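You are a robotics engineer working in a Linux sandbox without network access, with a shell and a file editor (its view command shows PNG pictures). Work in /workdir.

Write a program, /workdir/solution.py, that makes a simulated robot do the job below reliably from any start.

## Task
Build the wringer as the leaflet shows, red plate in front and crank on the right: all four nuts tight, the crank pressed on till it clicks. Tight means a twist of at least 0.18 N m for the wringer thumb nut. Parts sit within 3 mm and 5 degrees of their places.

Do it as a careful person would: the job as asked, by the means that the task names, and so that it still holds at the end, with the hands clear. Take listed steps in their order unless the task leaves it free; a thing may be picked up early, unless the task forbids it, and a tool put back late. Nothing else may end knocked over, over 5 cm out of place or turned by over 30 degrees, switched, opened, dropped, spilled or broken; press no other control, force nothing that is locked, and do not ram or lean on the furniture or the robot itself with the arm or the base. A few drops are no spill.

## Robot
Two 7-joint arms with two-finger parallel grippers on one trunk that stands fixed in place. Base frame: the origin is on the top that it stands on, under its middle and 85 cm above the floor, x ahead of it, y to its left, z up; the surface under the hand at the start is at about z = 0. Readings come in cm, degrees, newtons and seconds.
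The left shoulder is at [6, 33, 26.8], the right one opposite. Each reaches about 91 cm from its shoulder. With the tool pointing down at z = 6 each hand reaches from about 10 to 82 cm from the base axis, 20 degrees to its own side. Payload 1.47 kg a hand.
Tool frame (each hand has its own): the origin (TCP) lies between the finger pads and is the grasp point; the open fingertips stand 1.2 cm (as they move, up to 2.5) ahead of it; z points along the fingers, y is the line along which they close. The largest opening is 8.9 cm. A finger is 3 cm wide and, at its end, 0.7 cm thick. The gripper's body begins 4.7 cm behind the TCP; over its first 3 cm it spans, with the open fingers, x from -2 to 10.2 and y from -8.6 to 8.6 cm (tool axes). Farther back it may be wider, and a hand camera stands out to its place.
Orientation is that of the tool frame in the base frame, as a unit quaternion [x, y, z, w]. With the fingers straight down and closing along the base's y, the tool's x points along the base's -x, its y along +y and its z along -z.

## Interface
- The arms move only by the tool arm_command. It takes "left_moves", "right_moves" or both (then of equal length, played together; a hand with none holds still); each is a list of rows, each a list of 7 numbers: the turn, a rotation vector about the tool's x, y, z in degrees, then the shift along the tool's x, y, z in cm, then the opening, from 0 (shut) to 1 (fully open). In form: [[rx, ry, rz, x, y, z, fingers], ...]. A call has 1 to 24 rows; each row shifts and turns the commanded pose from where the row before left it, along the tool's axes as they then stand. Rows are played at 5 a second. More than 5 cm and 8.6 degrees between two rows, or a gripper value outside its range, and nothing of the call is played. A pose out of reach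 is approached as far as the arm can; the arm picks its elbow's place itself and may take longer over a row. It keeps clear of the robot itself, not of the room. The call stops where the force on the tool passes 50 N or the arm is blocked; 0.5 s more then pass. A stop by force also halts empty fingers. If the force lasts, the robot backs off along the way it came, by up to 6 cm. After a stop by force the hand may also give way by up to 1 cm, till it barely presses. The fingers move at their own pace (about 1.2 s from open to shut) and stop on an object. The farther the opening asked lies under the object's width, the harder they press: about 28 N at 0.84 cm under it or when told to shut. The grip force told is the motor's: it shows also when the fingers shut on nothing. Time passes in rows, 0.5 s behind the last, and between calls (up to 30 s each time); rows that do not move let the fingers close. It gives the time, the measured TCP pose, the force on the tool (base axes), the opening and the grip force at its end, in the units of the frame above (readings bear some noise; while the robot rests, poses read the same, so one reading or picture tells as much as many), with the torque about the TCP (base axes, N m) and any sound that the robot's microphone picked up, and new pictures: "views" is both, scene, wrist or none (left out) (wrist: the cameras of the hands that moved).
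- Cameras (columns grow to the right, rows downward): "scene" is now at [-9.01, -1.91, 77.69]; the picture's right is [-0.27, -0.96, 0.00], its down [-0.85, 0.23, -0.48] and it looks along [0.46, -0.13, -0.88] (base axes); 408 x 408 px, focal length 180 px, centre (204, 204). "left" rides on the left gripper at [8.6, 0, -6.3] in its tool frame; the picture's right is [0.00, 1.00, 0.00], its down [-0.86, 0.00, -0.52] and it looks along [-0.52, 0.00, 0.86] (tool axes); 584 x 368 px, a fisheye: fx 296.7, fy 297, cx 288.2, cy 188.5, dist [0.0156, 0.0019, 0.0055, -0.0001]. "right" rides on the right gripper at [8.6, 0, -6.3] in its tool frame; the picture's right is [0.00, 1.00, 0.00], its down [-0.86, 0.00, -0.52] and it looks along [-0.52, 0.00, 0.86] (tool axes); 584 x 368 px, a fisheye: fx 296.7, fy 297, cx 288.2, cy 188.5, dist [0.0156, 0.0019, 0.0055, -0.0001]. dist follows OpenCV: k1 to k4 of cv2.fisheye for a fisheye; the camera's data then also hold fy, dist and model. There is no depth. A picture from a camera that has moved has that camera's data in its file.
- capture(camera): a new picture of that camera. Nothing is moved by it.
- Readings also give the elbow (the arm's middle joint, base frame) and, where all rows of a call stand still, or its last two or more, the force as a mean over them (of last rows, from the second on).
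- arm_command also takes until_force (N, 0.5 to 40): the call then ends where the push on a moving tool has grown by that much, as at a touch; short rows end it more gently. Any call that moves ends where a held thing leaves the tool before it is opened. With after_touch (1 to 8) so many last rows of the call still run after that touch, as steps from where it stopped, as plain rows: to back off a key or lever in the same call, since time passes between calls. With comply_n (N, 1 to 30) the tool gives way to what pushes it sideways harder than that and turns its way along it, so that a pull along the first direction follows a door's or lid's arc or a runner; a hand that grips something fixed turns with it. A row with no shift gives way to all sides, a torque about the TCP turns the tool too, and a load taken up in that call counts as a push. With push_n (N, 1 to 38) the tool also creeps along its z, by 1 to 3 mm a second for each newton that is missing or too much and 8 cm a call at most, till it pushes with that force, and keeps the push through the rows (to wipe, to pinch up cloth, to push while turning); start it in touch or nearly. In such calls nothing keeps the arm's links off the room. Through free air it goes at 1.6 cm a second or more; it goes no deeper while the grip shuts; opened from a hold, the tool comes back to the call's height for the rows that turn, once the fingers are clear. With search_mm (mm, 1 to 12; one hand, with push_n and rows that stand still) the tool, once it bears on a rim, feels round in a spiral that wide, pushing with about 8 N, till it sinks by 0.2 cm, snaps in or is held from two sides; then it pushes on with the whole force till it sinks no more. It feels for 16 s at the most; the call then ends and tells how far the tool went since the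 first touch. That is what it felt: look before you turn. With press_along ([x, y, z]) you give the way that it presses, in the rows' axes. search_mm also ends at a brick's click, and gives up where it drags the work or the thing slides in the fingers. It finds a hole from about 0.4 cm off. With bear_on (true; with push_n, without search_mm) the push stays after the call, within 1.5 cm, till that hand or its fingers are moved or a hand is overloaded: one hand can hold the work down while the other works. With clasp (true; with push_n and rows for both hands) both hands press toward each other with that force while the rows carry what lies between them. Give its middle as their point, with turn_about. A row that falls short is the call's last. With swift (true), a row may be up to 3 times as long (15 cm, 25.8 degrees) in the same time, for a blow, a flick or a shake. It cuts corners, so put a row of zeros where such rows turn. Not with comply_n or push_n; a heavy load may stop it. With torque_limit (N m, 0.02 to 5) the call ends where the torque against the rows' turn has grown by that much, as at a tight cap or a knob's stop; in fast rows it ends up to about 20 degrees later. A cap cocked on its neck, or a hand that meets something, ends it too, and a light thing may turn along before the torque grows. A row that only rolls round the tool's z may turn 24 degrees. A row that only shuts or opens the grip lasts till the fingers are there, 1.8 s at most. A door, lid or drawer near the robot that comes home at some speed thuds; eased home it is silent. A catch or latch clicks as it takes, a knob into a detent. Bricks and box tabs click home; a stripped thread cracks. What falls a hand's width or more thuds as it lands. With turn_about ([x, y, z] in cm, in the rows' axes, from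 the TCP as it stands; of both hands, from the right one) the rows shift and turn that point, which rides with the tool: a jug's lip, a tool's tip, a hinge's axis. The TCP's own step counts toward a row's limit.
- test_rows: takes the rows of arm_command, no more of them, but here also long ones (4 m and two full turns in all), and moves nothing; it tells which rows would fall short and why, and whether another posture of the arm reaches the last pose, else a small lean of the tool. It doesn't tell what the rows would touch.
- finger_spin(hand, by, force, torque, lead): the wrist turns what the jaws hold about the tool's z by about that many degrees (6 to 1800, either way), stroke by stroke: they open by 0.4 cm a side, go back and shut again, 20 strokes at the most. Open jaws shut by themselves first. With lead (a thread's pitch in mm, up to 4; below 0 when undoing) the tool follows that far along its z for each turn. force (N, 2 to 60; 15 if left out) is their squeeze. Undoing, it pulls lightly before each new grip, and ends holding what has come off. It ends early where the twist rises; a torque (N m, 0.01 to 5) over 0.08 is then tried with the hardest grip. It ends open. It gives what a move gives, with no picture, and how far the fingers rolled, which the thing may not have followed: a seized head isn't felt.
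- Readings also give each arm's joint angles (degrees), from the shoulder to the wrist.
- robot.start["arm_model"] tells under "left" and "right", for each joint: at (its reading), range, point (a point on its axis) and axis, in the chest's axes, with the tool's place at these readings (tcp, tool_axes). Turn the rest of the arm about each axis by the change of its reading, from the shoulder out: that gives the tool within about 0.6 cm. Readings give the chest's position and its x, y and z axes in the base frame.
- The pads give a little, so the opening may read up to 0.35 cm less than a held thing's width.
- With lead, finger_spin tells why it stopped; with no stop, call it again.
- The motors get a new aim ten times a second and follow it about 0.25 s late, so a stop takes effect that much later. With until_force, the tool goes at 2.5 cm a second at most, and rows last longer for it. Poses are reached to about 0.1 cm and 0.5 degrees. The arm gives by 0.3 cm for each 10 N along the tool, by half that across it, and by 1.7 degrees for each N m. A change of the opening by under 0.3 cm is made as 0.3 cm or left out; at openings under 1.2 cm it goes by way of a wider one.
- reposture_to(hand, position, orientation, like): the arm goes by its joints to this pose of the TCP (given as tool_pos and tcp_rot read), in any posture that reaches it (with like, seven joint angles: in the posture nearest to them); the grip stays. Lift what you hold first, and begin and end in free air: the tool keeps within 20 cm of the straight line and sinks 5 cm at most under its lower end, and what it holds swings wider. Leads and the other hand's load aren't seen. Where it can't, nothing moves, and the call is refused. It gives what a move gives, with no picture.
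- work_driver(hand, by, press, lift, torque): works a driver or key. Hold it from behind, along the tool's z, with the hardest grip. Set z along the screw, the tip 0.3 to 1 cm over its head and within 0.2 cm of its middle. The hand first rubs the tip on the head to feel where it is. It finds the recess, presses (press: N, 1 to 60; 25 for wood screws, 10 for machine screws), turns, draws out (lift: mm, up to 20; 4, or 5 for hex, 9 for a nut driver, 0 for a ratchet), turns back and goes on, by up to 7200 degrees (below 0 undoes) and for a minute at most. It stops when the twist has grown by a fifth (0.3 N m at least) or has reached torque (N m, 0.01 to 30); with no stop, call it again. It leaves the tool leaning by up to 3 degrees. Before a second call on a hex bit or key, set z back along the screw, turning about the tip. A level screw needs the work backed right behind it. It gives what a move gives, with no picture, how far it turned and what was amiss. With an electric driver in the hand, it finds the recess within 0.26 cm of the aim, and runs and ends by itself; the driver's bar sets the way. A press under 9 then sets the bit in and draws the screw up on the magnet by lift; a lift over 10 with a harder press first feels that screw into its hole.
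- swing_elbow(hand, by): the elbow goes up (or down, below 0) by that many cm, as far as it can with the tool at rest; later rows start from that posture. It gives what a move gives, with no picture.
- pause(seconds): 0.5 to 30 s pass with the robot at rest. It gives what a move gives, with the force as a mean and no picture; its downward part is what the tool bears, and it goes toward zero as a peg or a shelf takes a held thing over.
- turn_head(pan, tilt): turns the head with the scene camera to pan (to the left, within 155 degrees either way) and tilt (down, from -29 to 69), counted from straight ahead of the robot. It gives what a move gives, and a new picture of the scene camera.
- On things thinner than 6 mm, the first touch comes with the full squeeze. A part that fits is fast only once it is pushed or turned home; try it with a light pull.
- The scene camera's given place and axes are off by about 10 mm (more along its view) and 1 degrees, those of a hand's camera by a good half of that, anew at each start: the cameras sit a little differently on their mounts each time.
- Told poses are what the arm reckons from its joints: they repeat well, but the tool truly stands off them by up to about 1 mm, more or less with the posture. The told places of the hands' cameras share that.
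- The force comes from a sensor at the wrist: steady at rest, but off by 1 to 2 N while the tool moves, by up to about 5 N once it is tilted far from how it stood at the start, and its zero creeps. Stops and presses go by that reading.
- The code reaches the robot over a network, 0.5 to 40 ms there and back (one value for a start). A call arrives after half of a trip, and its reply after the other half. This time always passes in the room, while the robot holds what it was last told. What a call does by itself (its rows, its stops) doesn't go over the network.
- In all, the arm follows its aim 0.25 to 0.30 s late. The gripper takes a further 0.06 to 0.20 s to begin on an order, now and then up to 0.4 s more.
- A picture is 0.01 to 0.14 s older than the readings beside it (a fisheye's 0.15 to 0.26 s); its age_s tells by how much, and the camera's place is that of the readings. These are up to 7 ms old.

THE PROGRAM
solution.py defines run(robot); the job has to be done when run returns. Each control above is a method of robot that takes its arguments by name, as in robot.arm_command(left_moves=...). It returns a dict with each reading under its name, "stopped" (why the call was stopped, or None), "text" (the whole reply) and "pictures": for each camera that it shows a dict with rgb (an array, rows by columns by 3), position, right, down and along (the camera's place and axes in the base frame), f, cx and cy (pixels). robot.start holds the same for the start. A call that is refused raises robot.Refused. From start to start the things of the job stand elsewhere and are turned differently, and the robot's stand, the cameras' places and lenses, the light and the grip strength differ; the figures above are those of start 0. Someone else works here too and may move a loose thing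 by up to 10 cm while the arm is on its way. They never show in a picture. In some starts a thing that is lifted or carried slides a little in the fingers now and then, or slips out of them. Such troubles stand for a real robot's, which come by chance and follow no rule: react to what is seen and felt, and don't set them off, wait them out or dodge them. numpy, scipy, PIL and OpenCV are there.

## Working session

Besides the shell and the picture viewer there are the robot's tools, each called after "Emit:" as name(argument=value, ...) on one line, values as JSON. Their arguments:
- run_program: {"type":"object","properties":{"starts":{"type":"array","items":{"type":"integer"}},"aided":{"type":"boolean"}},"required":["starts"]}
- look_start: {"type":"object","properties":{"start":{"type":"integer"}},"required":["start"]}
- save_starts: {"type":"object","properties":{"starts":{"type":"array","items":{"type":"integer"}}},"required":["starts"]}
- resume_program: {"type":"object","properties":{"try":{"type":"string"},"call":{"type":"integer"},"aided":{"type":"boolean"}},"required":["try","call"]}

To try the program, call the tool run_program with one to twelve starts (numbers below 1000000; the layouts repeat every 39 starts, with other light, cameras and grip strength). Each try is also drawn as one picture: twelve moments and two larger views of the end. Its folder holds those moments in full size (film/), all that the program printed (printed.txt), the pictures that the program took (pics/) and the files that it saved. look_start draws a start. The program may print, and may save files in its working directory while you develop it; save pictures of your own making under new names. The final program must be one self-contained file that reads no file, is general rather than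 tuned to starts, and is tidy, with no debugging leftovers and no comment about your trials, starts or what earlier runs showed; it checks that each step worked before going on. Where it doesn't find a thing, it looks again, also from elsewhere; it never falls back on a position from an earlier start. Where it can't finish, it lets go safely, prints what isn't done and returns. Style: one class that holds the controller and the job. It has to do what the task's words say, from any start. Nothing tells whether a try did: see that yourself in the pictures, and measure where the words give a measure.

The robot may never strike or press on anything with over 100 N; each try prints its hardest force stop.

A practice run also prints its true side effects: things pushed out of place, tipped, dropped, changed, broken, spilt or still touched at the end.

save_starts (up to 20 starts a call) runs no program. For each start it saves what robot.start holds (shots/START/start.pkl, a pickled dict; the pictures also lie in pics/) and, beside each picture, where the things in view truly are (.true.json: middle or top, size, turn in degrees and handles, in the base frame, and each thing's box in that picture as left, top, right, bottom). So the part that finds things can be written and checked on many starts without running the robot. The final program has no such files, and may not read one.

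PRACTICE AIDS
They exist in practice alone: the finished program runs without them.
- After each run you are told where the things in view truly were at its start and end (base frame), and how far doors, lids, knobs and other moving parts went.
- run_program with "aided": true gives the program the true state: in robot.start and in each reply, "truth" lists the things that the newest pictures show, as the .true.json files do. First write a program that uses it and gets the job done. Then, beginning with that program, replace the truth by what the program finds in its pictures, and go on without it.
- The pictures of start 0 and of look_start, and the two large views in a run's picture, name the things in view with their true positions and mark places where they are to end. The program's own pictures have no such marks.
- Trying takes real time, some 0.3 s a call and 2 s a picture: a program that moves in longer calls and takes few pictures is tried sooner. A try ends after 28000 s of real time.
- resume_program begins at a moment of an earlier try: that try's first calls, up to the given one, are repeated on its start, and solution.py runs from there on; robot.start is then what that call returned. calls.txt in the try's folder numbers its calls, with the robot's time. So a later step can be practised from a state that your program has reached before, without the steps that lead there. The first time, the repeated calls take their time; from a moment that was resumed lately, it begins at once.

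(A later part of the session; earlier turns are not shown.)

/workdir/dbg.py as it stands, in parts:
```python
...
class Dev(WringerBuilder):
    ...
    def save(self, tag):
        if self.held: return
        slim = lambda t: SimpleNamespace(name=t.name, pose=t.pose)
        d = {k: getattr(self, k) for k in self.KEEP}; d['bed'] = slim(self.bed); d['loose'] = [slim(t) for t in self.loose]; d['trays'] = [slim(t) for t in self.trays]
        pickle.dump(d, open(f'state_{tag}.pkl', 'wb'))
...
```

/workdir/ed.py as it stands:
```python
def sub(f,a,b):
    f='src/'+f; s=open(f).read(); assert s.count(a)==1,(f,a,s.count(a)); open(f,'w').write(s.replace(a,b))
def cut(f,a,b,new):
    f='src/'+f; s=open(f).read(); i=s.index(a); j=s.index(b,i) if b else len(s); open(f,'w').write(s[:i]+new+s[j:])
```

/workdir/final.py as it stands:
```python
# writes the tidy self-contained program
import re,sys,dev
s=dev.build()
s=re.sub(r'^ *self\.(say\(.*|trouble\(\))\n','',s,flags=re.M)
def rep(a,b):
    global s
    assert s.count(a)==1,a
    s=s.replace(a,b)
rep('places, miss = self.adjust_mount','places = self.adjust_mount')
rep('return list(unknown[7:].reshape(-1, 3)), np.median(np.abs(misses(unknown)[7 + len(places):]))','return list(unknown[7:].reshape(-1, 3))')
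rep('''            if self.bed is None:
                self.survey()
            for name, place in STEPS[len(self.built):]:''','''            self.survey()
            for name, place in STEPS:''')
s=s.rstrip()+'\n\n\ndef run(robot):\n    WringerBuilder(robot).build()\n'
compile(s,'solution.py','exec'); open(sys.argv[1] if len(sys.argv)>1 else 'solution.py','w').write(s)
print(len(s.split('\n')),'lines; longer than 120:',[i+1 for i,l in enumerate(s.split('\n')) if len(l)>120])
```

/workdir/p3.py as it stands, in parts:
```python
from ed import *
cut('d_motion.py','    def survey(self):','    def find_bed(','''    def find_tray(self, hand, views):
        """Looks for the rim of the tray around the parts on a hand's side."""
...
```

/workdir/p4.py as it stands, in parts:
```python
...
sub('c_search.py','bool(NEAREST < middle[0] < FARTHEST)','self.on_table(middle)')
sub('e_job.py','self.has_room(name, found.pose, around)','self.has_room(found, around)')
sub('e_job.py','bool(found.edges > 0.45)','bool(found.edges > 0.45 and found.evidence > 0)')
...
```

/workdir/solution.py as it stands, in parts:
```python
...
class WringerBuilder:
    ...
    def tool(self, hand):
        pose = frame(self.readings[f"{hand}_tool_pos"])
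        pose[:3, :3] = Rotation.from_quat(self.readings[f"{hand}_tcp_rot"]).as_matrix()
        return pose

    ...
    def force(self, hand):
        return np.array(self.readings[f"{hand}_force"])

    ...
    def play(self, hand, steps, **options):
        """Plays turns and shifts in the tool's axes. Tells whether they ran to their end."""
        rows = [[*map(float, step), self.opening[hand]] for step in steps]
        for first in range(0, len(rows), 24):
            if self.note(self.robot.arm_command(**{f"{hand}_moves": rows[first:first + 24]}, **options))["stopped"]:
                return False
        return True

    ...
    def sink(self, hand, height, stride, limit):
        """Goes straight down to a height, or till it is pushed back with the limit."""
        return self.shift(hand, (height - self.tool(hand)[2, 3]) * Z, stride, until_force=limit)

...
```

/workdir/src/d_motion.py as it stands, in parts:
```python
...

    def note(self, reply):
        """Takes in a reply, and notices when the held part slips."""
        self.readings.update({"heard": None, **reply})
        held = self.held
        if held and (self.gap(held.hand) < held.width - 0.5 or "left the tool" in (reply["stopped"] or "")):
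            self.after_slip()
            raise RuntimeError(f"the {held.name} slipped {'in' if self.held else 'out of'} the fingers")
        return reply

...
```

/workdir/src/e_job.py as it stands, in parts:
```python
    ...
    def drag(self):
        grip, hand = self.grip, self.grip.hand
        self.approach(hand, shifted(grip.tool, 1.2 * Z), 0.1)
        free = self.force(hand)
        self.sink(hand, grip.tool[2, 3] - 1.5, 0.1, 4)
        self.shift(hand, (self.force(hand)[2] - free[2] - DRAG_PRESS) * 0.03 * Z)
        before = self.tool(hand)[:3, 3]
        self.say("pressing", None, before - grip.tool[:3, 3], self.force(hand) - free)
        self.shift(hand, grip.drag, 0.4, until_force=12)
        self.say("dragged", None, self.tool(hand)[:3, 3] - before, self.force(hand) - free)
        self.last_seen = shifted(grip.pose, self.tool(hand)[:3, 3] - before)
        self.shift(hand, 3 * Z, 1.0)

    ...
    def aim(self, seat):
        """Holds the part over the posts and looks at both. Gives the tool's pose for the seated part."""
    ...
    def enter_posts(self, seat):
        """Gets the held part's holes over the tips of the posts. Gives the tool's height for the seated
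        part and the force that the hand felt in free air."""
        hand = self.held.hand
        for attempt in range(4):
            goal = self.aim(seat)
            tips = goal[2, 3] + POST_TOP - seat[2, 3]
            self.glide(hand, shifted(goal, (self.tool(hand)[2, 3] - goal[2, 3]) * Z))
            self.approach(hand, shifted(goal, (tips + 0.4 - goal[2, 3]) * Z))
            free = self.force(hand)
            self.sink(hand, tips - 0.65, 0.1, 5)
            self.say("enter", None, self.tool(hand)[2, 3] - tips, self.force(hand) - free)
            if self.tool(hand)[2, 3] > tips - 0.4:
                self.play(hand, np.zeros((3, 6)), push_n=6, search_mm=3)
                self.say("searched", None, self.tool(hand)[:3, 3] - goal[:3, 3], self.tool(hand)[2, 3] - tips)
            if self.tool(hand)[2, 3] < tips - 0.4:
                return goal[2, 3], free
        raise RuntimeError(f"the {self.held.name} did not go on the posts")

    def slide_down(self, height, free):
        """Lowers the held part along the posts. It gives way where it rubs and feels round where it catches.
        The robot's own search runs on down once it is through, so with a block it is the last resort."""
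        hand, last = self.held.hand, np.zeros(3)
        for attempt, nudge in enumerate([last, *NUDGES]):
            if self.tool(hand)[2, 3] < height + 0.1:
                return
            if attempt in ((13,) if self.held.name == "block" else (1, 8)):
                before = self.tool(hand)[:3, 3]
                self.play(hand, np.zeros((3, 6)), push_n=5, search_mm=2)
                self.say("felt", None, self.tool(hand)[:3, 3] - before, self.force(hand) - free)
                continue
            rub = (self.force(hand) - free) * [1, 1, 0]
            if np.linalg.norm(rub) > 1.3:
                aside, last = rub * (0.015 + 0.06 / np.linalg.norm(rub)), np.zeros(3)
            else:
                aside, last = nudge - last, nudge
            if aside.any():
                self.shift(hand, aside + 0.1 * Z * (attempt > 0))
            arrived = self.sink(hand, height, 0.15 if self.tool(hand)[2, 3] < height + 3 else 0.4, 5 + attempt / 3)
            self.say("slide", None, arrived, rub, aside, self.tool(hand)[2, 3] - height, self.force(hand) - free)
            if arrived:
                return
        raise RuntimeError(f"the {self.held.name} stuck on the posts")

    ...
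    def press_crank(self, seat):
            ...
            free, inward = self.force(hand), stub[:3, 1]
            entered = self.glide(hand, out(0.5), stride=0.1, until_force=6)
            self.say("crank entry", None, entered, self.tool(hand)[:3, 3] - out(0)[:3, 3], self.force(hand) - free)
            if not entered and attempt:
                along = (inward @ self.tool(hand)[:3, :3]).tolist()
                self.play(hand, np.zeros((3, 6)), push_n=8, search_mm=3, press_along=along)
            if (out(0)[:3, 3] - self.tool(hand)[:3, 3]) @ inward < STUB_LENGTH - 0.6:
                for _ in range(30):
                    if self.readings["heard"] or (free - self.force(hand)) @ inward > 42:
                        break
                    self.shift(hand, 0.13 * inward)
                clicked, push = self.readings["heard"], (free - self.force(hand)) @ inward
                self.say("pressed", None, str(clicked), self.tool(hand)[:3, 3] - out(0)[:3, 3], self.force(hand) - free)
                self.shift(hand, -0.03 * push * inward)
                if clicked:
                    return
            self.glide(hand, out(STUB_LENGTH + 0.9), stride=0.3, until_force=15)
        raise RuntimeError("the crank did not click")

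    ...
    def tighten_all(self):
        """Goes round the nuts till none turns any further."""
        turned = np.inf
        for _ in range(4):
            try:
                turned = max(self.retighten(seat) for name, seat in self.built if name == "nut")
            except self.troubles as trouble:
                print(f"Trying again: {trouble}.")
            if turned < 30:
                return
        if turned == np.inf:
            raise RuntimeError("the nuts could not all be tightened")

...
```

```bash
cd /workdir && grep -h "pressed" runs/02[45]_*/log.txt | awk '{print $3,$4}' | sed 's/ \[.*//' | sort | uniq -c; python - <<'EOF'
from ed import *
sub('e_job.py','''                before = self.tool(hand)[:3, 3]
                self.play(hand, np.zeros((3, 6)), push_n=5, search_mm=2)
                self.say("felt", None, self.tool(hand)[:3, 3] - before, self.force(hand) - free)''','''                self.play(hand, np.zeros((3, 6)), push_n=5, search_mm=2)
                self.say("felt", None, self.tool(hand)[2, 3] - height, self.force(hand) - free)''')
sub('e_job.py','''        for attempt in range(4):
            goal = self.aim(seat)''','''        for _ in range(4):
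            goal = self.aim(seat)''')
sub('e_job.py','''            arrived = self.sink(hand, height, 0.15 if self.tool(hand)[2, 3] < height + 3 else 0.4, 5 + attempt / 3)
            self.say("slide", None, arrived, rub, aside, self.tool(hand)[2, 3] - height, self.force(hand) - free)
            if arrived:
                return''','''            if self.sink(hand, height, 0.15 if self.tool(hand)[2, 3] < height + 3 else 0.4, 5 + attempt / 3):
                return
            self.say("slide", None, rub, aside, self.tool(hand)[2, 3] - height, self.force(hand) - free)''')
EOF
python final.py && python lint.py && cp -r src src_old8 && cp solution.py tidy_028.py
```

```text
     16 snap
1524 lines; longer than 120: []
never used __init__
unknown attrs set()
```

```bash
cd /workdir && python - <<'EOF'
from ed import *
sub('e_job.py','''                    if self.readings["heard"] or (free - self.force(hand)) @ inward > 42:''','''                    if self.heard_click() or (free - self.force(hand)) @ inward > 42:''')
sub('e_job.py','''clicked, push = self.readings["heard"], (free''','''clicked, push = self.heard_click(), (free''')
sub('d_motion.py','''    def note(self, reply):''','''    def heard_click(self):
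        return any(sound in str(self.readings["heard"]) for sound in ("click", "snap"))

    def note(self, reply):''')
EOF
python final.py && python lint.py && rm -rf src_old8 && cp -r src src_old8 && cp solution.py tidy_028.py
```

```text
1527 lines; longer than 120: []
never used __init__
unknown attrs set()
```

Emit:
run_program(starts=[112,113,114,115,116,117,118,119,120,121,122,123])

```text
start 112: the program ran to its end; ended at 2419 s after 833 calls; force stops 0; side effects: none; picture: runs/028_start112/film.png
truly, at the start (base frame, cm): wringer bed middle [31.1, -13.5, 7.8], turned -82.0 degrees; bearing block middle [49.0, 25.7, 2.4], turned 0.0 degrees; blue spring middle [31.5, 23.0, 1.5], turned -90.0 degrees; bearing block middle [43.5, 25.7, 2.4], turned 0.0 degrees; blue spring middle [31.5, 28.2, 1.5], turned -90.0 degrees; pressure plate middle [37.7, 25.7, 0.9], turned 0.0 degrees; black roller middle [36.5, 7.5, 2.5], turned -90.0 degrees; bearing block middle [47.2, -58.2, 2.4], turned -3.0 degrees; blue spring middle [29.9, -54.7, 1.5], turned -93.0 degrees; bearing block middle [41.7, -58.0, 2.4], turned -3.0 degrees; blue spring middle [29.6, -59.9, 1.5], turned -93.0 degrees; pressure plate middle [35.9, -57.7, 0.9], turned -3.0 degrees; cream roller middle [36.4, -39.5, 2.5], turned -93.0 degrees; white drip pan middle [41.7, -48.0, 1.0], turned -3.0 degrees; wringer bridge middle [36.5, 15.7, 1.6], turned 0.0 degrees; wringer thumb nut middle [25.0, 22.7, 1.1], turned -90.0 degrees
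truly, at the end (base frame, cm): wringer bed middle [31.1, -13.5, 7.8], turned -82.0 degrees; bearing block middle [29.4, -2.0, 7.9], turned 97.0 degrees; blue spring middle [26.9, -2.5, 12.0], turned 27.0 degrees; bearing block middle [29.4, -2.1, 4.0], turned 97.0 degrees; blue spring middle [32.1, -1.8, 12.0], turned 109.0 degrees; pressure plate middle [29.5, -2.0, 10.4], turned 98.0 degrees; black roller middle [31.0, -13.4, 5.4], turned 8.0 degrees; bearing block middle [32.6, -24.9, 7.9], turned -82.0 degrees; blue spring middle [35.3, -24.5, 12.0], turned -130.0 degrees; bearing block middle [32.6, -24.8, 4.0], turned -82.0 degrees; blue spring middle [30.2, -25.2, 12.0], turned -84.0 degrees; pressure plate middle [32.7, -24.9, 10.4], turned -83.0 degrees; cream roller middle [31.2, -14.6, 9.3], turned -172.0 degrees; white drip pan middle [31.0, -13.6, 2.7], turned -82.0 degrees; wringer bridge middle [31.0, -13.4, 14.3], turned 98.0 degrees; wringer thumb nut middle [26.9, -2.4, 14.6], turned -44.0 degrees
Trying again: the plate slipped out of the fingers.
Trying again: the fingers missed the plate.
Trying again: the plate slipped out of the fingers.
The wringer is built.

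start 113: the program ran to its end; ended at 2321 s after 765 calls; force stops 0; side effects: none; picture: runs/028_start113/film.png
truly, at the start (base frame, cm): wringer bed middle [29.9, -13.9, 7.8], turned -91.0 degrees; bearing block middle [49.0, 25.7, 2.4], turned 0.0 degrees; blue spring middle [31.5, 23.0, 1.5], turned -90.0 degrees; bearing block middle [43.5, 25.7, 2.4], turned 0.0 degrees; blue spring middle [32.9, 35.2, 1.1], turned -127.0 degrees; pressure plate middle [37.7, 25.7, 0.9], turned 0.0 degrees; black roller middle [36.5, 7.5, 2.5], turned -90.0 degrees; bearing block middle [49.0, -57.7, 2.4], turned 0.0 degrees; blue spring middle [31.5, -55.0, 1.5], turned -90.0 degrees; bearing block middle [43.5, -57.7, 2.4], turned 0.0 degrees; blue spring middle [31.5, -60.2, 1.5], turned -90.0 degrees; pressure plate middle [37.7, -57.7, 0.9], turned 0.0 degrees; cream roller middle [37.2, -39.5, 2.5], turned -90.0 degrees; white drip pan middle [43.0, -47.7, 1.0], turned 0.0 degrees; wringer bridge middle [36.5, 15.7, 1.6], turned 0.0 degrees; wringer thumb nut middle [25.0, 22.7, 1.1], turned -90.0 degrees
truly, at the end (base frame, cm): wringer bed middle [29.9, -13.9, 7.8], turned -91.0 degrees; bearing block middle [30.2, -2.3, 7.9], turned 88.0 degrees; blue spring middle [27.5, -2.3, 12.0], turned 15.0 degrees; bearing block middle [30.1, -2.4, 4.0], turned 88.0 degrees; blue spring middle [32.7, -2.5, 12.0], turned -36.0 degrees; pressure plate middle [30.1, -2.3, 10.4], turned 89.0 degrees; black roller middle [29.9, -13.9, 5.4], turned -1.0 degrees; bearing block middle [29.6, -25.3, 7.9], turned -91.0 degrees; blue spring middle [32.3, -25.3, 12.0], turned -136.0 degrees; bearing block middle [29.6, -25.4, 4.0], turned -91.0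 degrees; blue spring middle [27.1, -25.3, 12.0], turned -91.0 degrees; pressure plate middle [29.7, -25.4, 10.4], turned -91.0 degrees; cream roller middle [29.8, -15.0, 9.3], turned 179.0 degrees; white drip pan middle [29.9, -13.9, 2.7], turned -91.0 degrees; wringer bridge middle [29.9, -13.9, 14.3], turned 89.0 degrees; wringer thumb nut middle [27.5, -2.3, 14.6], turned -53.0 degrees
The wringer is built.

start 114: the program ran to its end; ended at 2096 s after 705 calls; force stops 0; side effects: none; picture: runs/028_start114/film.png
truly, at the start (base frame, cm): wringer bed middle [29.4, -13.6, 7.8], turned -94.0 degrees; bearing block middle [49.0, 25.7, 2.4], turned 0.0 degrees; blue spring middle [31.5, 23.0, 1.5], turned -90.0 degrees; bearing block middle [43.5, 25.7, 2.4], turned 0.0 degrees; blue spring middle [31.5, 28.2, 1.5], turned -90.0 degrees; pressure plate middle [37.7, 25.7, 0.9], turned 0.0 degrees; black roller middle [36.5, 7.5, 2.5], turned -90.0 degrees; bearing block middle [49.0, -57.7, 2.4], turned 0.0 degrees; blue spring middle [31.5, -55.0, 1.5], turned -90.0 degrees; bearing block middle [43.5, -57.7, 2.4], turned 0.0 degrees; blue spring middle [31.5, -60.2, 1.5], turned -90.0 degrees; pressure plate middle [37.7, -57.7, 0.9], turned 0.0 degrees; cream roller middle [37.2, -39.5, 2.5], turned -90.0 degrees; white drip pan middle [43.0, -47.7, 1.0], turned 0.0 degrees; wringer bridge middle [36.5, 15.7, 1.6], turned 0.0 degrees; wringer thumb nut middle [25.0, 22.7, 1.1], turned -90.0 degrees
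truly, at the end (base frame, cm): wringer bed middle [29.4, -13.6, 7.8], turned -94.0 degrees; bearing block middle [30.4, -2.1, 7.9], turned 86.0 degrees; blue spring middle [32.9, -2.4, 12.0], turned 15.0 degrees; bearing block middle [30.3, -2.1, 4.0], turned 85.0 degrees; blue spring middle [27.7, -2.0, 12.0], turned 76.0 degrees; pressure plate middle [30.3, -2.1, 10.4], turned 86.0 degrees; black roller middle [29.5, -13.7, 5.4], turned -4.0 degrees; bearing block middle [28.5, -25.2, 7.9], turned -94.0 degrees; blue spring middle [31.1, -25.3, 12.0], turned -139.0 degrees; bearing block middle [28.5, -25.1, 4.0], turned -95.0 degrees; blue spring middle [25.9, -24.9, 12.0], turned -95.0 degrees; pressure plate middle [28.6, -25.1, 10.4], turned -94.0 degrees; cream roller middle [29.3, -14.8, 9.3], turned 175.0 degrees; white drip pan middle [29.5, -13.5, 2.7], turned -95.0 degrees; wringer bridge middle [29.4, -13.6, 14.3], turned 86.0 degrees; wringer thumb nut middle [27.7, -1.9, 14.6], turned -49.0 degrees
Trying again: the bridge slipped in the fingers.
Trying again: the bridge slipped out of the fingers.
The wringer is built.

start 115: the program ran to its end; ended at 2299 s after 775 calls; force stops 0; side effects: none; picture: runs/028_start115/film.png
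truly, at the start (base frame, cm): wringer bed middle [32.0, -13.5, 7.8], turned -90.0 degrees; bearing block middle [49.0, 25.7, 2.4], turned 0.0 degrees; blue spring middle [31.5, 23.0, 1.5], turned -90.0 degrees; bearing block middle [43.5, 25.7, 2.4], turned 0.0 degrees; blue spring middle [31.5, 28.2, 1.5], turned -90.0 degrees; pressure plate middle [37.7, 25.7, 0.9], turned 0.0 degrees; black roller middle [36.5, 7.5, 2.5], turned -90.0 degrees; bearing block middle [48.4, -57.3, 2.4], turned 1.0 degrees; blue spring middle [30.8, -54.8, 1.5], turned -89.0 degrees; bearing block middle [42.9, -57.3, 2.4], turned 1.0 degrees; blue spring middle [30.9, -60.0, 1.5], turned -89.0 degrees; pressure plate middle [37.1, -57.4, 0.9], turned 1.0 degrees; cream roller middle [36.4, -39.2, 2.5], turned -89.0 degrees; white drip pan middle [42.2, -47.3, 1.0], turned 1.0 degrees; wringer bridge middle [36.5, 15.7, 1.6], turned 0.0 degrees; wringer thumb nut middle [25.0, 22.7, 1.1], turned -90.0 degrees
truly, at the end (base frame, cm): wringer bed middle [32.0, -13.5, 7.8], turned -90.0 degrees; bearing block middle [31.9, -2.0, 7.9], turned 90.0 degrees; blue spring middle [29.4, -2.0, 12.0], turned 16.0 degrees; bearing block middle [32.0, -2.0, 4.0], turned 90.0 degrees; blue spring middle [34.6, -2.1, 12.0], turned 90.0 degrees; pressure plate middle [32.0, -2.1, 10.4], turned 90.0 degrees; black roller middle [32.0, -13.6, 5.4], turned 0.0 degrees; bearing block middle [31.9, -25.0, 7.9], turned -90.0 degrees; blue spring middle [29.3, -25.0, 12.0], turned -139.0 degrees; bearing block middle [31.9, -25.0, 4.0], turned -90.0 degrees; blue spring middle [34.5, -25.0, 12.0], turned -88.0 degrees; pressure plate middle [31.9, -24.9, 10.4], turned -90.0 degrees; cream roller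 middle [31.9, -14.8, 9.3], turned -180.0 degrees; white drip pan middle [32.0, -13.4, 2.7], turned -90.0 degrees; wringer bridge middle [32.0, -13.6, 14.3], turned 90.0 degrees; wringer thumb nut middle [29.4, -2.0, 14.6], turned -53.0 degrees
The wringer is built.

start 116: the program ran to its end; ended at 2099 s after 723 calls; force stops 0; side effects: none; picture: runs/028_start116/film.png
truly, at the start (base frame, cm): wringer bed middle [29.4, -8.3, 7.8], turned -93.0 degrees; bearing block middle [49.0, 30.7, 2.4], turned 0.0 degrees; blue spring middle [31.5, 28.0, 1.5], turned -90.0 degrees; bearing block middle [43.5, 30.7, 2.4], turned 0.0 degrees; blue spring middle [31.5, 33.2, 1.5], turned -90.0 degrees; pressure plate middle [37.7, 30.7, 0.9], turned 0.0 degrees; black roller middle [36.5, 12.5, 2.5], turned -90.0 degrees; bearing block middle [49.0, -52.7, 2.4], turned 0.0 degrees; blue spring middle [31.5, -50.0, 1.5], turned -90.0 degrees; bearing block middle [43.5, -52.7, 2.4], turned 0.0 degrees; blue spring middle [31.5, -55.2, 1.5], turned -90.0 degrees; pressure plate middle [37.7, -52.7, 0.9], turned 0.0 degrees; cream roller middle [37.2, -34.5, 2.5], turned -90.0 degrees; white drip pan middle [43.0, -42.7, 1.0], turned 0.0 degrees; wringer bridge middle [36.5, 20.7, 1.6], turned 0.0 degrees; wringer thumb nut middle [25.0, 27.7, 1.1], turned -90.0 degrees
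truly, at the end (base frame, cm): wringer bed middle [29.4, -8.3, 7.8], turned -93.0 degrees; bearing block middle [30.0, 3.2, 7.9], turned 87.0 degrees; blue spring middle [27.3, 3.3, 12.0], turned 13.0 degrees; bearing block middle [29.9, 3.2, 4.0], turned 87.0 degrees; blue spring middle [32.5, 3.0, 12.0], turned -93.0 degrees; pressure plate middle [30.0, 3.2, 10.4], turned 87.0 degrees; black roller middle [29.3, -8.3, 5.4], turned -3.0 degrees; bearing block middle [28.8, -19.9, 7.9], turned -93.0 degrees; blue spring middle [26.2, -19.7, 12.0], turned -137.0 degrees; bearing block middle [28.7, -19.8, 4.0], turned -93.0 degrees; blue spring middle [31.4, -19.9, 12.0], turned -93.0 degrees; pressure plate middle [28.7, -19.9, 10.4], turned -93.0 degrees; cream roller middle [29.3, -9.5, 9.3], turned 177.0 degrees; white drip pan middle [29.3, -8.4, 2.7], turned -93.0 degrees; wringer bridge middle [29.3, -8.4, 14.3], turned 87.0 degrees; wringer thumb nut middle [27.4, 3.3, 14.6], turned -53.0 degrees
The wringer is built.

start 117: the program ran to its end; ended at 2395 s after 828 calls; force stops 1, the hardest at 50 N; side effects: none; picture: runs/028_start117/film.png
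truly, at the start (base frame, cm): wringer bed middle [31.3, -13.0, 7.8], turned -95.0 degrees; bearing block middle [49.0, 25.7, 2.4], turned 0.0 degrees; blue spring middle [31.5, 23.0, 1.5], turned -90.0 degrees; bearing block middle [43.5, 25.7, 2.4], turned 0.0 degrees; blue spring middle [31.5, 28.2, 1.5], turned -90.0 degrees; pressure plate middle [37.7, 25.7, 0.9], turned 0.0 degrees; black roller middle [36.5, 7.5, 2.5], turned -90.0 degrees; bearing block middle [47.1, -57.5, 2.4], turned -1.0 degrees; blue spring middle [29.7, -54.4, 1.5], turned -91.0 degrees; bearing block middle [41.6, -57.4, 2.4], turned -1.0 degrees; blue spring middle [29.5, -59.6, 1.5], turned -91.0 degrees; pressure plate middle [35.8, -57.3, 0.9], turned -1.0 degrees; cream roller middle [35.8, -39.1, 2.5], turned -91.0 degrees; white drip pan middle [41.3, -47.4, 1.0], turned -1.0 degrees; wringer bridge middle [36.5, 15.7, 1.6], turned 0.0 degrees; wringer thumb nut middle [25.0, 22.7, 1.1], turned -90.0 degrees
truly, at the end (base frame, cm): wringer bed middle [31.3, -13.0, 7.8], turned -95.0 degrees; bearing block middle [32.2, -1.5, 7.9], turned 85.0 degrees; blue spring middle [29.6, -1.3, 12.0], turned 14.0 degrees; bearing block middle [32.2, -1.6, 4.0], turned 85.0 degrees; blue spring middle [34.8, -1.7, 12.0], turned 84.0 degrees; pressure plate middle [32.2, -1.6, 10.4], turned 85.0 degrees; black roller middle [31.2, -12.9, 5.4], turned -5.0 degrees; bearing block middle [30.4, -24.4, 7.9], turned -95.0 degrees; blue spring middle [32.9, -24.6, 12.0], turned -141.0 degrees; bearing block middle [30.2, -24.5, 4.0], turned -94.0 degrees; blue spring middle [27.7, -24.1, 12.0], turned -97.0 degrees; pressure plate middle [30.3, -24.4, 10.4], turned -95.0 degrees; cream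 roller middle [31.2, -14.2, 9.3], turned 175.0 degrees; white drip pan middle [31.2, -13.0, 2.7], turned -95.0 degrees; wringer bridge middle [31.3, -12.9, 14.3], turned 85.0 degrees; wringer thumb nut middle [34.8, -1.7, 14.6], turned -32.0 degrees
Trying again: the pan slipped out of the fingers.
Trying again: the block slipped out of the fingers.
The wringer is built.

start 118: the program ran to its end; ended at 2129 s after 731 calls; force stops 0; side effects: none; picture: runs/028_start118/film.png
truly, at the start (base frame, cm): wringer bed middle [32.1, -12.6, 7.8], turned -90.0 degrees; bearing block middle [49.0, 25.7, 2.4], turned 0.0 degrees; blue spring middle [31.5, 23.0, 1.5], turned -90.0 degrees; bearing block middle [43.5, 25.7, 2.4], turned 0.0 degrees; blue spring middle [31.5, 28.2, 1.5], turned -90.0 degrees; pressure plate middle [37.7, 25.7, 0.9], turned 0.0 degrees; black roller middle [36.5, 7.5, 2.5], turned -90.0 degrees; bearing block middle [49.0, -57.7, 2.4], turned 0.0 degrees; blue spring middle [31.5, -55.0, 1.5], turned -90.0 degrees; bearing block middle [43.5, -57.7, 2.4], turned 0.0 degrees; blue spring middle [31.5, -60.2, 1.5], turned -90.0 degrees; pressure plate middle [37.7, -57.7, 0.9], turned 0.0 degrees; cream roller middle [37.2, -39.5, 2.5], turned -90.0 degrees; white drip pan middle [43.0, -47.7, 1.0], turned 0.0 degrees; wringer bridge middle [36.5, 15.7, 1.6], turned 0.0 degrees; wringer thumb nut middle [25.0, 22.7, 1.1], turned -90.0 degrees
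truly, at the end (base frame, cm): wringer bed middle [32.1, -12.6, 7.8], turned -90.0 degrees; bearing block middle [32.0, -1.2, 7.9], turned 91.0 degrees; blue spring middle [34.7, -1.1, 12.0], turned 18.0 degrees; bearing block middle [32.1, -1.2, 4.0], turned 90.0 degrees; blue spring middle [29.5, -1.2, 12.0], turned 90.0 degrees; pressure plate middle [32.1, -1.1, 10.4], turned 90.0 degrees; black roller middle [32.0, -12.5, 5.4], turned 0.0 degrees; bearing block middle [32.2, -24.2, 7.9], turned -90.0 degrees; blue spring middle [29.6, -24.1, 12.0], turned -133.0 degrees; bearing block middle [32.1, -24.1, 4.0], turned -90.0 degrees; blue spring middle [34.8, -24.1, 12.0], turned -89.0 degrees; pressure plate middle [32.2, -24.1, 10.4], turned -89.0 degrees; cream roller middle [32.1, -13.9, 9.3], turned -179.0 degrees; white drip pan middle [32.1, -12.6, 2.7], turned -90.0 degrees; wringer bridge middle [32.2, -12.6, 14.3], turned 90.0 degrees; wringer thumb nut middle [34.7, -1.1, 14.6], turned -29.0 degrees
The wringer is built.

start 119: the program ran to its end; ended at 2318 s after 797 calls; force stops 0; side effects: none; picture: runs/028_start119/film.png
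truly, at the start (base frame, cm): wringer bed middle [32.0, -8.5, 7.8], turned -90.0 degrees; bearing block middle [49.0, 30.7, 2.4], turned 0.0 degrees; blue spring middle [24.4, 41.3, 1.1], turned 85.0 degrees; bearing block middle [43.5, 30.7, 2.4], turned 0.0 degrees; blue spring middle [31.5, 33.2, 1.5], turned -90.0 degrees; pressure plate middle [37.7, 30.7, 0.9], turned 0.0 degrees; black roller middle [36.5, 12.5, 2.5], turned -90.0 degrees; bearing block middle [49.0, -52.7, 2.4], turned 0.0 degrees; blue spring middle [31.5, -50.0, 1.5], turned -90.0 degrees; bearing block middle [43.5, -52.7, 2.4], turned 0.0 degrees; blue spring middle [31.5, -55.2, 1.5], turned -90.0 degrees; pressure plate middle [37.7, -52.7, 0.9], turned 0.0 degrees; cream roller middle [37.2, -34.5, 2.5], turned -90.0 degrees; white drip pan middle [43.0, -42.7, 1.0], turned 0.0 degrees; wringer bridge middle [36.5, 20.7, 1.6], turned 0.0 degrees; wringer thumb nut middle [25.0, 27.7, 1.1], turned -90.0 degrees
truly, at the end (base frame, cm): wringer bed middle [32.0, -8.5, 7.8], turned -90.0 degrees; bearing block middle [32.0, 3.0, 7.9], turned 90.0 degrees; blue spring middle [29.5, 3.0, 12.0], turned 145.0 degrees; bearing block middle [31.9, 3.0, 4.0], turned 90.0 degrees; blue spring middle [34.7, 2.9, 12.0], turned -91.0 degrees; pressure plate middle [31.9, 3.0, 10.4], turned 89.0 degrees; black roller middle [31.9, -8.5, 5.4], turned 0.0 degrees; bearing block middle [31.9, -20.1, 7.9], turned -90.0 degrees; blue spring middle [34.6, -20.0, 12.0], turned -154.0 degrees; bearing block middle [31.9, -20.0, 4.0], turned -89.0 degrees; blue spring middle [29.4, -20.0, 12.0], turned -90.0 degrees; pressure plate middle [32.1, -20.0, 10.4], turned -90.0 degrees; cream roller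 middle [32.0, -9.7, 9.3], turned 180.0 degrees; white drip pan middle [31.9, -8.6, 2.7], turned -90.0 degrees; wringer bridge middle [31.9, -8.5, 14.3], turned 90.0 degrees; wringer thumb nut middle [34.6, 3.0, 14.6], turned -69.0 degrees
Trying again: the pan slipped out of the fingers.
Trying again: the fingers missed the block.
The wringer is built.

start 120: the program ran to its end; ended at 2051 s after 692 calls; force stops 0; side effects: none; picture: runs/028_start120/film.png
truly, at the start (base frame, cm): wringer bed middle [32.9, -13.7, 7.8], turned -92.0 degrees; bearing block middle [49.0, 25.7, 2.4], turned 0.0 degrees; blue spring middle [31.5, 23.0, 1.5], turned -90.0 degrees; bearing block middle [43.5, 25.7, 2.4], turned 0.0 degrees; blue spring middle [31.5, 28.2, 1.5], turned -90.0 degrees; pressure plate middle [37.7, 25.7, 0.9], turned 0.0 degrees; black roller middle [36.5, 7.5, 2.5], turned -90.0 degrees; bearing block middle [49.0, -57.7, 2.4], turned 0.0 degrees; blue spring middle [31.5, -55.0, 1.5], turned -90.0 degrees; bearing block middle [43.5, -57.7, 2.4], turned 0.0 degrees; blue spring middle [31.5, -60.2, 1.5], turned -90.0 degrees; pressure plate middle [37.7, -57.7, 0.9], turned 0.0 degrees; cream roller middle [37.2, -39.5, 2.5], turned -90.0 degrees; white drip pan middle [43.0, -47.7, 1.0], turned 0.0 degrees; wringer bridge middle [36.5, 15.7, 1.6], turned 0.0 degrees; wringer thumb nut middle [25.0, 22.7, 1.1], turned -90.0 degrees
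truly, at the end (base frame, cm): wringer bed middle [32.9, -13.7, 7.8], turned -92.0 degrees; bearing block middle [33.3, -2.2, 7.9], turned 88.0 degrees; blue spring middle [36.0, -2.3, 12.0], turned 15.0 degrees; bearing block middle [33.4, -2.3, 4.1], turned 88.0 degrees; blue spring middle [30.8, -2.0, 12.0], turned 89.0 degrees; pressure plate middle [33.4, -2.2, 10.4], turned 89.0 degrees; black roller middle [32.9, -13.8, 5.4], turned -3.0 degrees; bearing block middle [32.5, -25.2, 7.9], turned -92.0 degrees; blue spring middle [29.8, -25.1, 12.0], turned -137.0 degrees; bearing block middle [32.5, -25.3, 4.0], turned -92.0 degrees; blue spring middle [35.0, -25.3, 12.0], turned -92.0 degrees; pressure plate middle [32.6, -25.1, 10.4], turned -93.0 degrees; cream roller middle [32.8, -14.9, 9.3], turned 178.0 degrees; white drip pan middle [32.8, -13.6, 2.7], turned -92.0 degrees; wringer bridge middle [32.9, -13.7, 14.3], turned 88.0 degrees; wringer thumb nut middle [30.8, -2.1, 14.6], turned -53.0 degrees
The wringer is built.

start 121: the program ran to its end; ended at 2160 s after 728 calls; force stops 0; side effects: none; picture: runs/028_start121/film.png
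truly, at the start (base frame, cm): wringer bed middle [31.7, -14.0, 7.8], turned -90.0 degrees; bearing block middle [49.0, 25.7, 2.4], turned 0.0 degrees; blue spring middle [31.5, 23.0, 1.5], turned -90.0 degrees; bearing block middle [43.5, 25.7, 2.4], turned 0.0 degrees; blue spring middle [31.5, 28.2, 1.5], turned -90.0 degrees; pressure plate middle [37.7, 25.7, 0.9], turned 0.0 degrees; black roller middle [36.5, 7.5, 2.5], turned -90.0 degrees; bearing block middle [47.7, -56.8, 2.4], turned 1.0 degrees; blue spring middle [30.1, -54.4, 1.5], turned -89.0 degrees; bearing block middle [42.2, -56.9, 2.4], turned 1.0 degrees; blue spring middle [30.2, -59.6, 1.5], turned -89.0 degrees; pressure plate middle [36.4, -57.0, 0.9], turned 1.0 degrees; cream roller middle [35.6, -38.8, 2.5], turned -89.0 degrees; white drip pan middle [41.5, -46.9, 1.0], turned 1.0 degrees; wringer bridge middle [36.5, 15.7, 1.6], turned 0.0 degrees; wringer thumb nut middle [23.1, 23.1, 1.1], turned 91.0 degrees
truly, at the end (base frame, cm): wringer bed middle [31.7, -14.0, 7.8], turned -90.0 degrees; bearing block middle [31.6, -2.4, 7.9], turned 90.0 degrees; blue spring middle [29.1, -2.5, 12.0], turned 17.0 degrees; bearing block middle [31.6, -2.4, 4.0], turned 90.0 degrees; blue spring middle [34.2, -2.5, 12.0], turned 90.0 degrees; pressure plate middle [31.7, -2.5, 10.4], turned 90.0 degrees; black roller middle [31.6, -14.1, 5.4], turned 0.0 degrees; bearing block middle [31.7, -25.5, 7.9], turned -90.0 degrees; blue spring middle [29.2, -25.5, 12.0], turned -134.0 degrees; bearing block middle [31.7, -25.5, 4.0], turned -90.0 degrees; blue spring middle [34.4, -25.5, 12.0], turned -128.0 degrees; pressure plate middle [31.8, -25.5, 10.4], turned -90.0 degrees; cream roller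 middle [31.6, -15.2, 9.3], turned -180.0 degrees; white drip pan middle [31.6, -13.9, 2.7], turned -90.0 degrees; wringer bridge middle [31.8, -13.9, 14.3], turned 90.0 degrees; wringer thumb nut middle [34.3, -2.5, 14.6], turned 130.0 degrees
Trying again: the fingers missed the spring.
The wringer is built.

start 122: the program ran to its end; ended at 2481 s after 855 calls; force stops 0; side effects: none; picture: runs/028_start122/film.png
truly, at the start (base frame, cm): wringer bed middle [31.7, -13.3, 7.8], turned -88.0 degrees; bearing block middle [49.0, 25.7, 2.4], turned 0.0 degrees; blue spring middle [31.5, 23.0, 1.5], turned -90.0 degrees; bearing block middle [43.5, 25.7, 2.4], turned 0.0 degrees; blue spring middle [31.5, 28.2, 1.5], turned -90.0 degrees; pressure plate middle [37.7, 25.7, 0.9], turned 0.0 degrees; black roller middle [36.5, 7.5, 2.5], turned -90.0 degrees; bearing block middle [49.0, -57.7, 2.4], turned 0.0 degrees; blue spring middle [31.5, -55.0, 1.5], turned -90.0 degrees; bearing block middle [43.5, -57.7, 2.4], turned 0.0 degrees; blue spring middle [31.5, -60.2, 1.5], turned -90.0 degrees; pressure plate middle [37.7, -57.7, 0.9], turned 0.0 degrees; cream roller middle [37.2, -39.5, 2.5], turned -90.0 degrees; white drip pan middle [43.0, -47.7, 1.0], turned 0.0 degrees; wringer bridge middle [36.5, 15.7, 1.6], turned 0.0 degrees; wringer thumb nut middle [25.0, 22.7, 1.1], turned -90.0 degrees
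truly, at the end (base frame, cm): wringer bed middle [31.7, -13.3, 7.8], turned -88.0 degrees; bearing block middle [31.3, -1.7, 7.9], turned 92.0 degrees; blue spring middle [33.8, -1.7, 12.0], turned 19.0 degrees; bearing block middle [31.2, -1.8, 4.0], turned 92.0 degrees; blue spring middle [28.7, -1.9, 12.0], turned 92.0 degrees; pressure plate middle [31.2, -1.7, 10.4], turned 93.0 degrees; black roller middle [31.7, -13.3, 5.4], turned 2.0 degrees; bearing block middle [32.3, -24.8, 7.9], turned -88.0 degrees; blue spring middle [34.8, -24.6, 12.0], turned -133.0 degrees; bearing block middle [32.2, -24.7, 4.1], turned -88.0 degrees; blue spring middle [29.6, -24.8, 12.0], turned -88.0 degrees; pressure plate middle [32.1, -24.8, 10.4], turned -89.0 degrees; cream roller middle [31.8, -14.4, 9.3], turned -178.0 degrees; white drip pan middle [31.8, -13.3, 2.7], turned -87.0 degrees; wringer bridge middle [31.8, -13.3, 14.3], turned 92.0 degrees; wringer thumb nut middle [28.6, -1.9, 14.6], turned -42.0 degrees
Trying again: the pan slipped out of the fingers.
Trying again: the nut slipped out of the fingers.
The wringer is built.

start 123: the program ran to its end; ended at 2095 s after 729 calls; force stops 0; side effects: none; picture: runs/028_start123/film.png
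truly, at the start (base frame, cm): wringer bed middle [29.6, -12.9, 7.8], turned -88.0 degrees; bearing block middle [49.0, 25.7, 2.4], turned 0.0 degrees; blue spring middle [31.5, 23.0, 1.5], turned -90.0 degrees; bearing block middle [43.5, 25.7, 2.4], turned 0.0 degrees; blue spring middle [31.5, 28.2, 1.5], turned -90.0 degrees; pressure plate middle [37.7, 25.7, 0.9], turned 0.0 degrees; black roller middle [36.5, 7.5, 2.5], turned -90.0 degrees; bearing block middle [49.0, -57.7, 2.4], turned 0.0 degrees; blue spring middle [31.5, -55.0, 1.5], turned -90.0 degrees; bearing block middle [43.5, -57.7, 2.4], turned 0.0 degrees; blue spring middle [31.5, -60.2, 1.5], turned -90.0 degrees; pressure plate middle [37.7, -57.7, 0.9], turned 0.0 degrees; cream roller middle [37.2, -39.5, 2.5], turned -90.0 degrees; white drip pan middle [43.0, -47.7, 1.0], turned 0.0 degrees; wringer bridge middle [36.5, 15.7, 1.6], turned 0.0 degrees; wringer thumb nut middle [25.0, 22.7, 1.1], turned -90.0 degrees
truly, at the end (base frame, cm): wringer bed middle [29.6, -12.9, 7.8], turned -88.0 degrees; bearing block middle [29.1, -1.4, 7.9], turned 92.0 degrees; blue spring middle [26.6, -1.5, 12.0], turned 22.0 degrees; bearing block middle [29.1, -1.4, 4.1], turned 92.0 degrees; blue spring middle [31.8, -1.4, 12.0], turned 92.0 degrees; pressure plate middle [29.1, -1.5, 10.4], turned 91.0 degrees; black roller middle [29.6, -12.9, 5.4], turned 2.0 degrees; bearing block middle [30.0, -24.4, 7.9], turned -89.0 degrees; blue spring middle [32.6, -24.4, 12.0], turned -133.0 degrees; bearing block middle [29.9, -24.5, 4.0], turned -88.0 degrees; blue spring middle [27.4, -24.5, 12.0], turned -88.0 degrees; pressure plate middle [30.0, -24.4, 10.4], turned -88.0 degrees; cream roller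 middle [29.6, -14.2, 9.3], turned -178.0 degrees; white drip pan middle [29.4, -12.9, 2.7], turned -88.0 degrees; wringer bridge middle [29.5, -12.9, 14.3], turned 92.0 degrees; wringer thumb nut middle [31.7, -1.4, 14.6], turned -14.0 degrees
Trying again: the fingers missed the nut.
The wringer is built.
```

```bash
cd /workdir; cmp solution.py tidy_028.py && echo same; ls runs/028_start112 runs/028_start112/film; ls runs/028_start112/pics | tail -6; python - <<'EOF'
import glob,cv2,numpy as np
ims=[]
for s in range(112,124):
    f=cv2.imread(f'runs/028_start{s}/film.png'); im=f[600:,:640][100:300,200:440]
    im=cv2.resize(im,None,fx=1.5,fy=1.5,interpolation=cv2.INTER_CUBIC); cv2.putText(im,str(s),(5,20),0,.7,(0,255,255),2); ims.append(im)
cv2.imwrite('v/a.png',np.vstack([np.hstack(ims[i:i+4]) for i in (0,4,8)]))
EOF
grep -v "arm_command$" runs/028_start117/calls.txt | grep -v -E "reposture_to$|finger_spin$" | head
```

```text
same
runs/028_start112:
calls.txt
film
film.png
pics
printed.txt
solution.py

runs/028_start112/film:
00_0s.png
01_51s.png
02_101s.png
03_212s.png
04_331s.png
05_510s.png
06_782s.png
07_966s.png
08_1198s.png
09_1573s.png
10_1961s.png
11_2419s.png
873_right.json
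873_right.png
876_right.json
876_right.png
878_right.json
878_right.png
```

View /workdir/v/a.png

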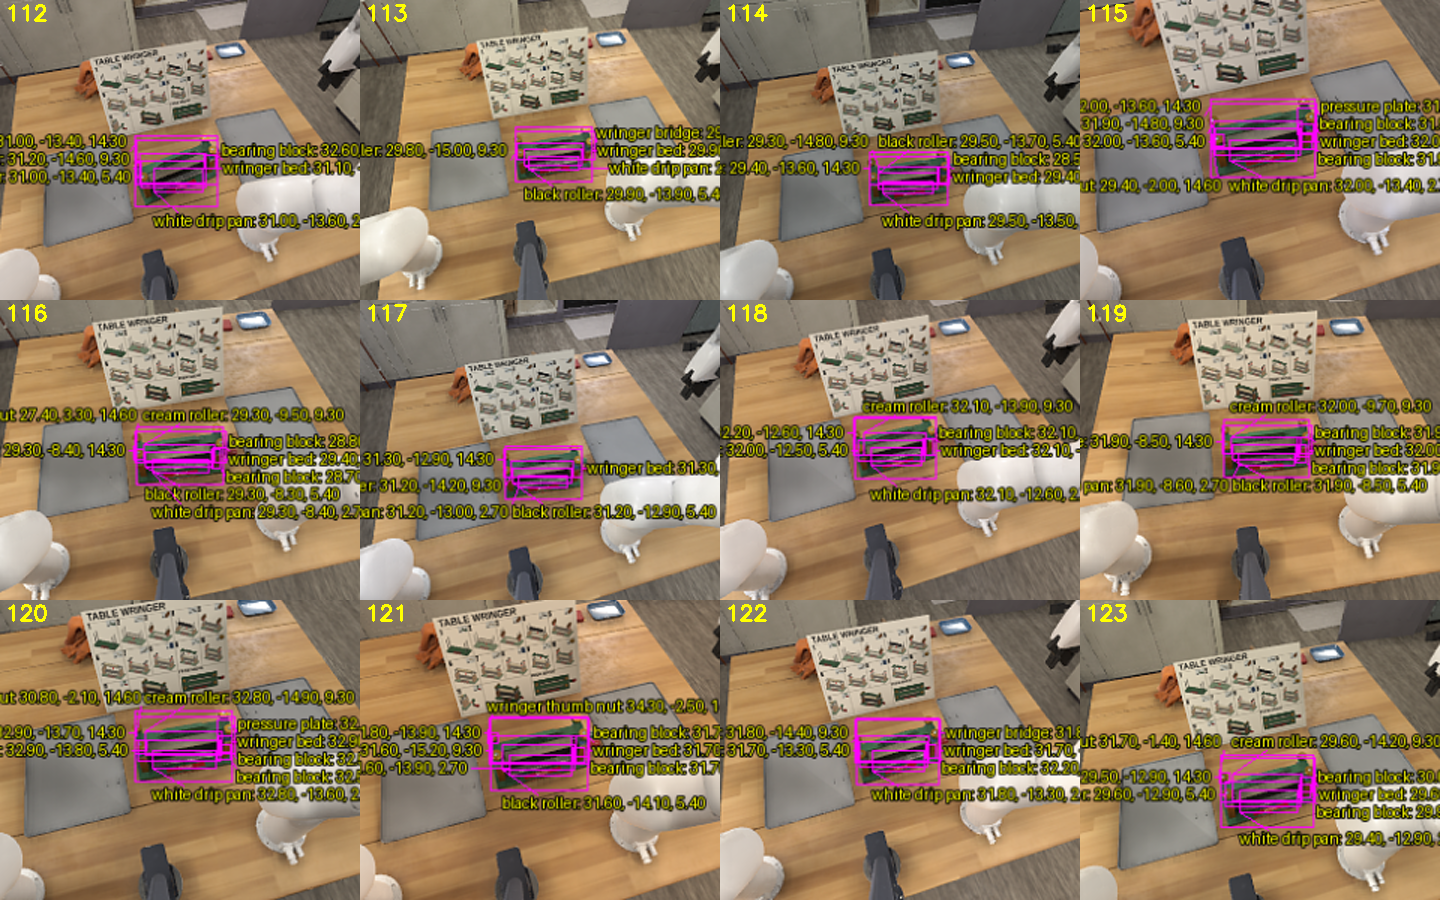

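```bash
cd /workdir; cmp solution.py tidy_028.py && echo same; wc -l solution.py; for n in 112 113 114 115 116 117 118 119 120 121 122 123; do ls runs/028_start$n/film | tail -2 | tr '\n' ' '; ls runs/028_start$n/pics | grep png | tail -3 | tr '\n' ' '; echo; done; ls runs/028_start112; python -c "
from PIL import Image; import glob
f=sorted(glob.glob('runs/028_start112/film/*.png'))
print([(x,Image.open(x).size) for x in f[-3:]])"
```

```text
same
1526 solution.py
10_1961s.png 11_2419s.png 873_right.png 876_right.png 878_right.png 
10_1953s.png 11_2321s.png 803_right.png 806_right.png 810_right.png 
10_1719s.png 11_2096s.png 744_right.png 747_right.png 749_right.png 
10_1907s.png 11_2299s.png 818_right.png 821_right.png 823_right.png 
10_1732s.png 11_2099s.png 766_right.png 769_right.png 771_right.png 
10_1940s.png 11_2395s.png 865_right.png 868_right.png 871_right.png 
10_1750s.png 11_2129s.png 766_right.png 769_right.png 772_right.png 
10_1939s.png 11_2318s.png 837_right.png 840_right.png 842_right.png 
10_1691s.png 11_2051s.png 732_right.png 735_right.png 738_right.png 
10_1797s.png 11_2160s.png 771_right.png 774_right.png 776_right.png 
10_2007s.png 11_2481s.png 888_right.png 897_right.png 900_right.png 
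10_1740s.png 11_2095s.png 769_right.png 772_right.png 774_right.png 
calls.txt
film
film.png
pics
printed.txt
solution.py
[('runs/028_start112/film/09_1573s.png', (640, 400)), ('runs/028_start112/film/10_1961s.png', (640, 400)), ('runs/028_start112/film/11_2419s.png', (640, 400))]
```

```bash
cd /workdir; python -c "
from PIL import Image, ImageDraw; import glob
M=Image.new('RGB',(640*3,400*4))
for i,n in enumerate(range(112,124)):
    f=sorted(glob.glob(f'runs/028_start{n}/film/11_*.png'))[-1]
    im=Image.open(f).convert('RGB'); ImageDraw.Draw(im).text((5,380),str(n),fill=(255,255,0))
    M.paste(im,((i%3)*640,(i//3)*400))
M.save('/tmp/end_film.png')
M=Image.new('RGB',(584*3,368*4))
for i,n in enumerate(range(112,124)):
    f=sorted(glob.glob(f'runs/028_start{n}/pics/*.png'))[-1]
    im=Image.open(f).convert('RGB'); ImageDraw.Draw(im).text((5,350),str(n),fill=(255,255,0))
    M.paste(im,((i%3)*584,(i//3)*368))
M.save('/tmp/end_wrist.png')
"; for n in 112 117 123; do echo == $n; cat runs/028_start$n/printed.txt | tail -20; done
```

```text
== 112
Trying again: the plate slipped out of the fingers.
Trying again: the fingers missed the plate.
Trying again: the plate slipped out of the fingers.
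The wringer is built.
== 117
Trying again: the pan slipped out of the fingers.
Trying again: the block slipped out of the fingers.
The wringer is built.
== 123
Trying again: the fingers missed the nut.
The wringer is built.
```

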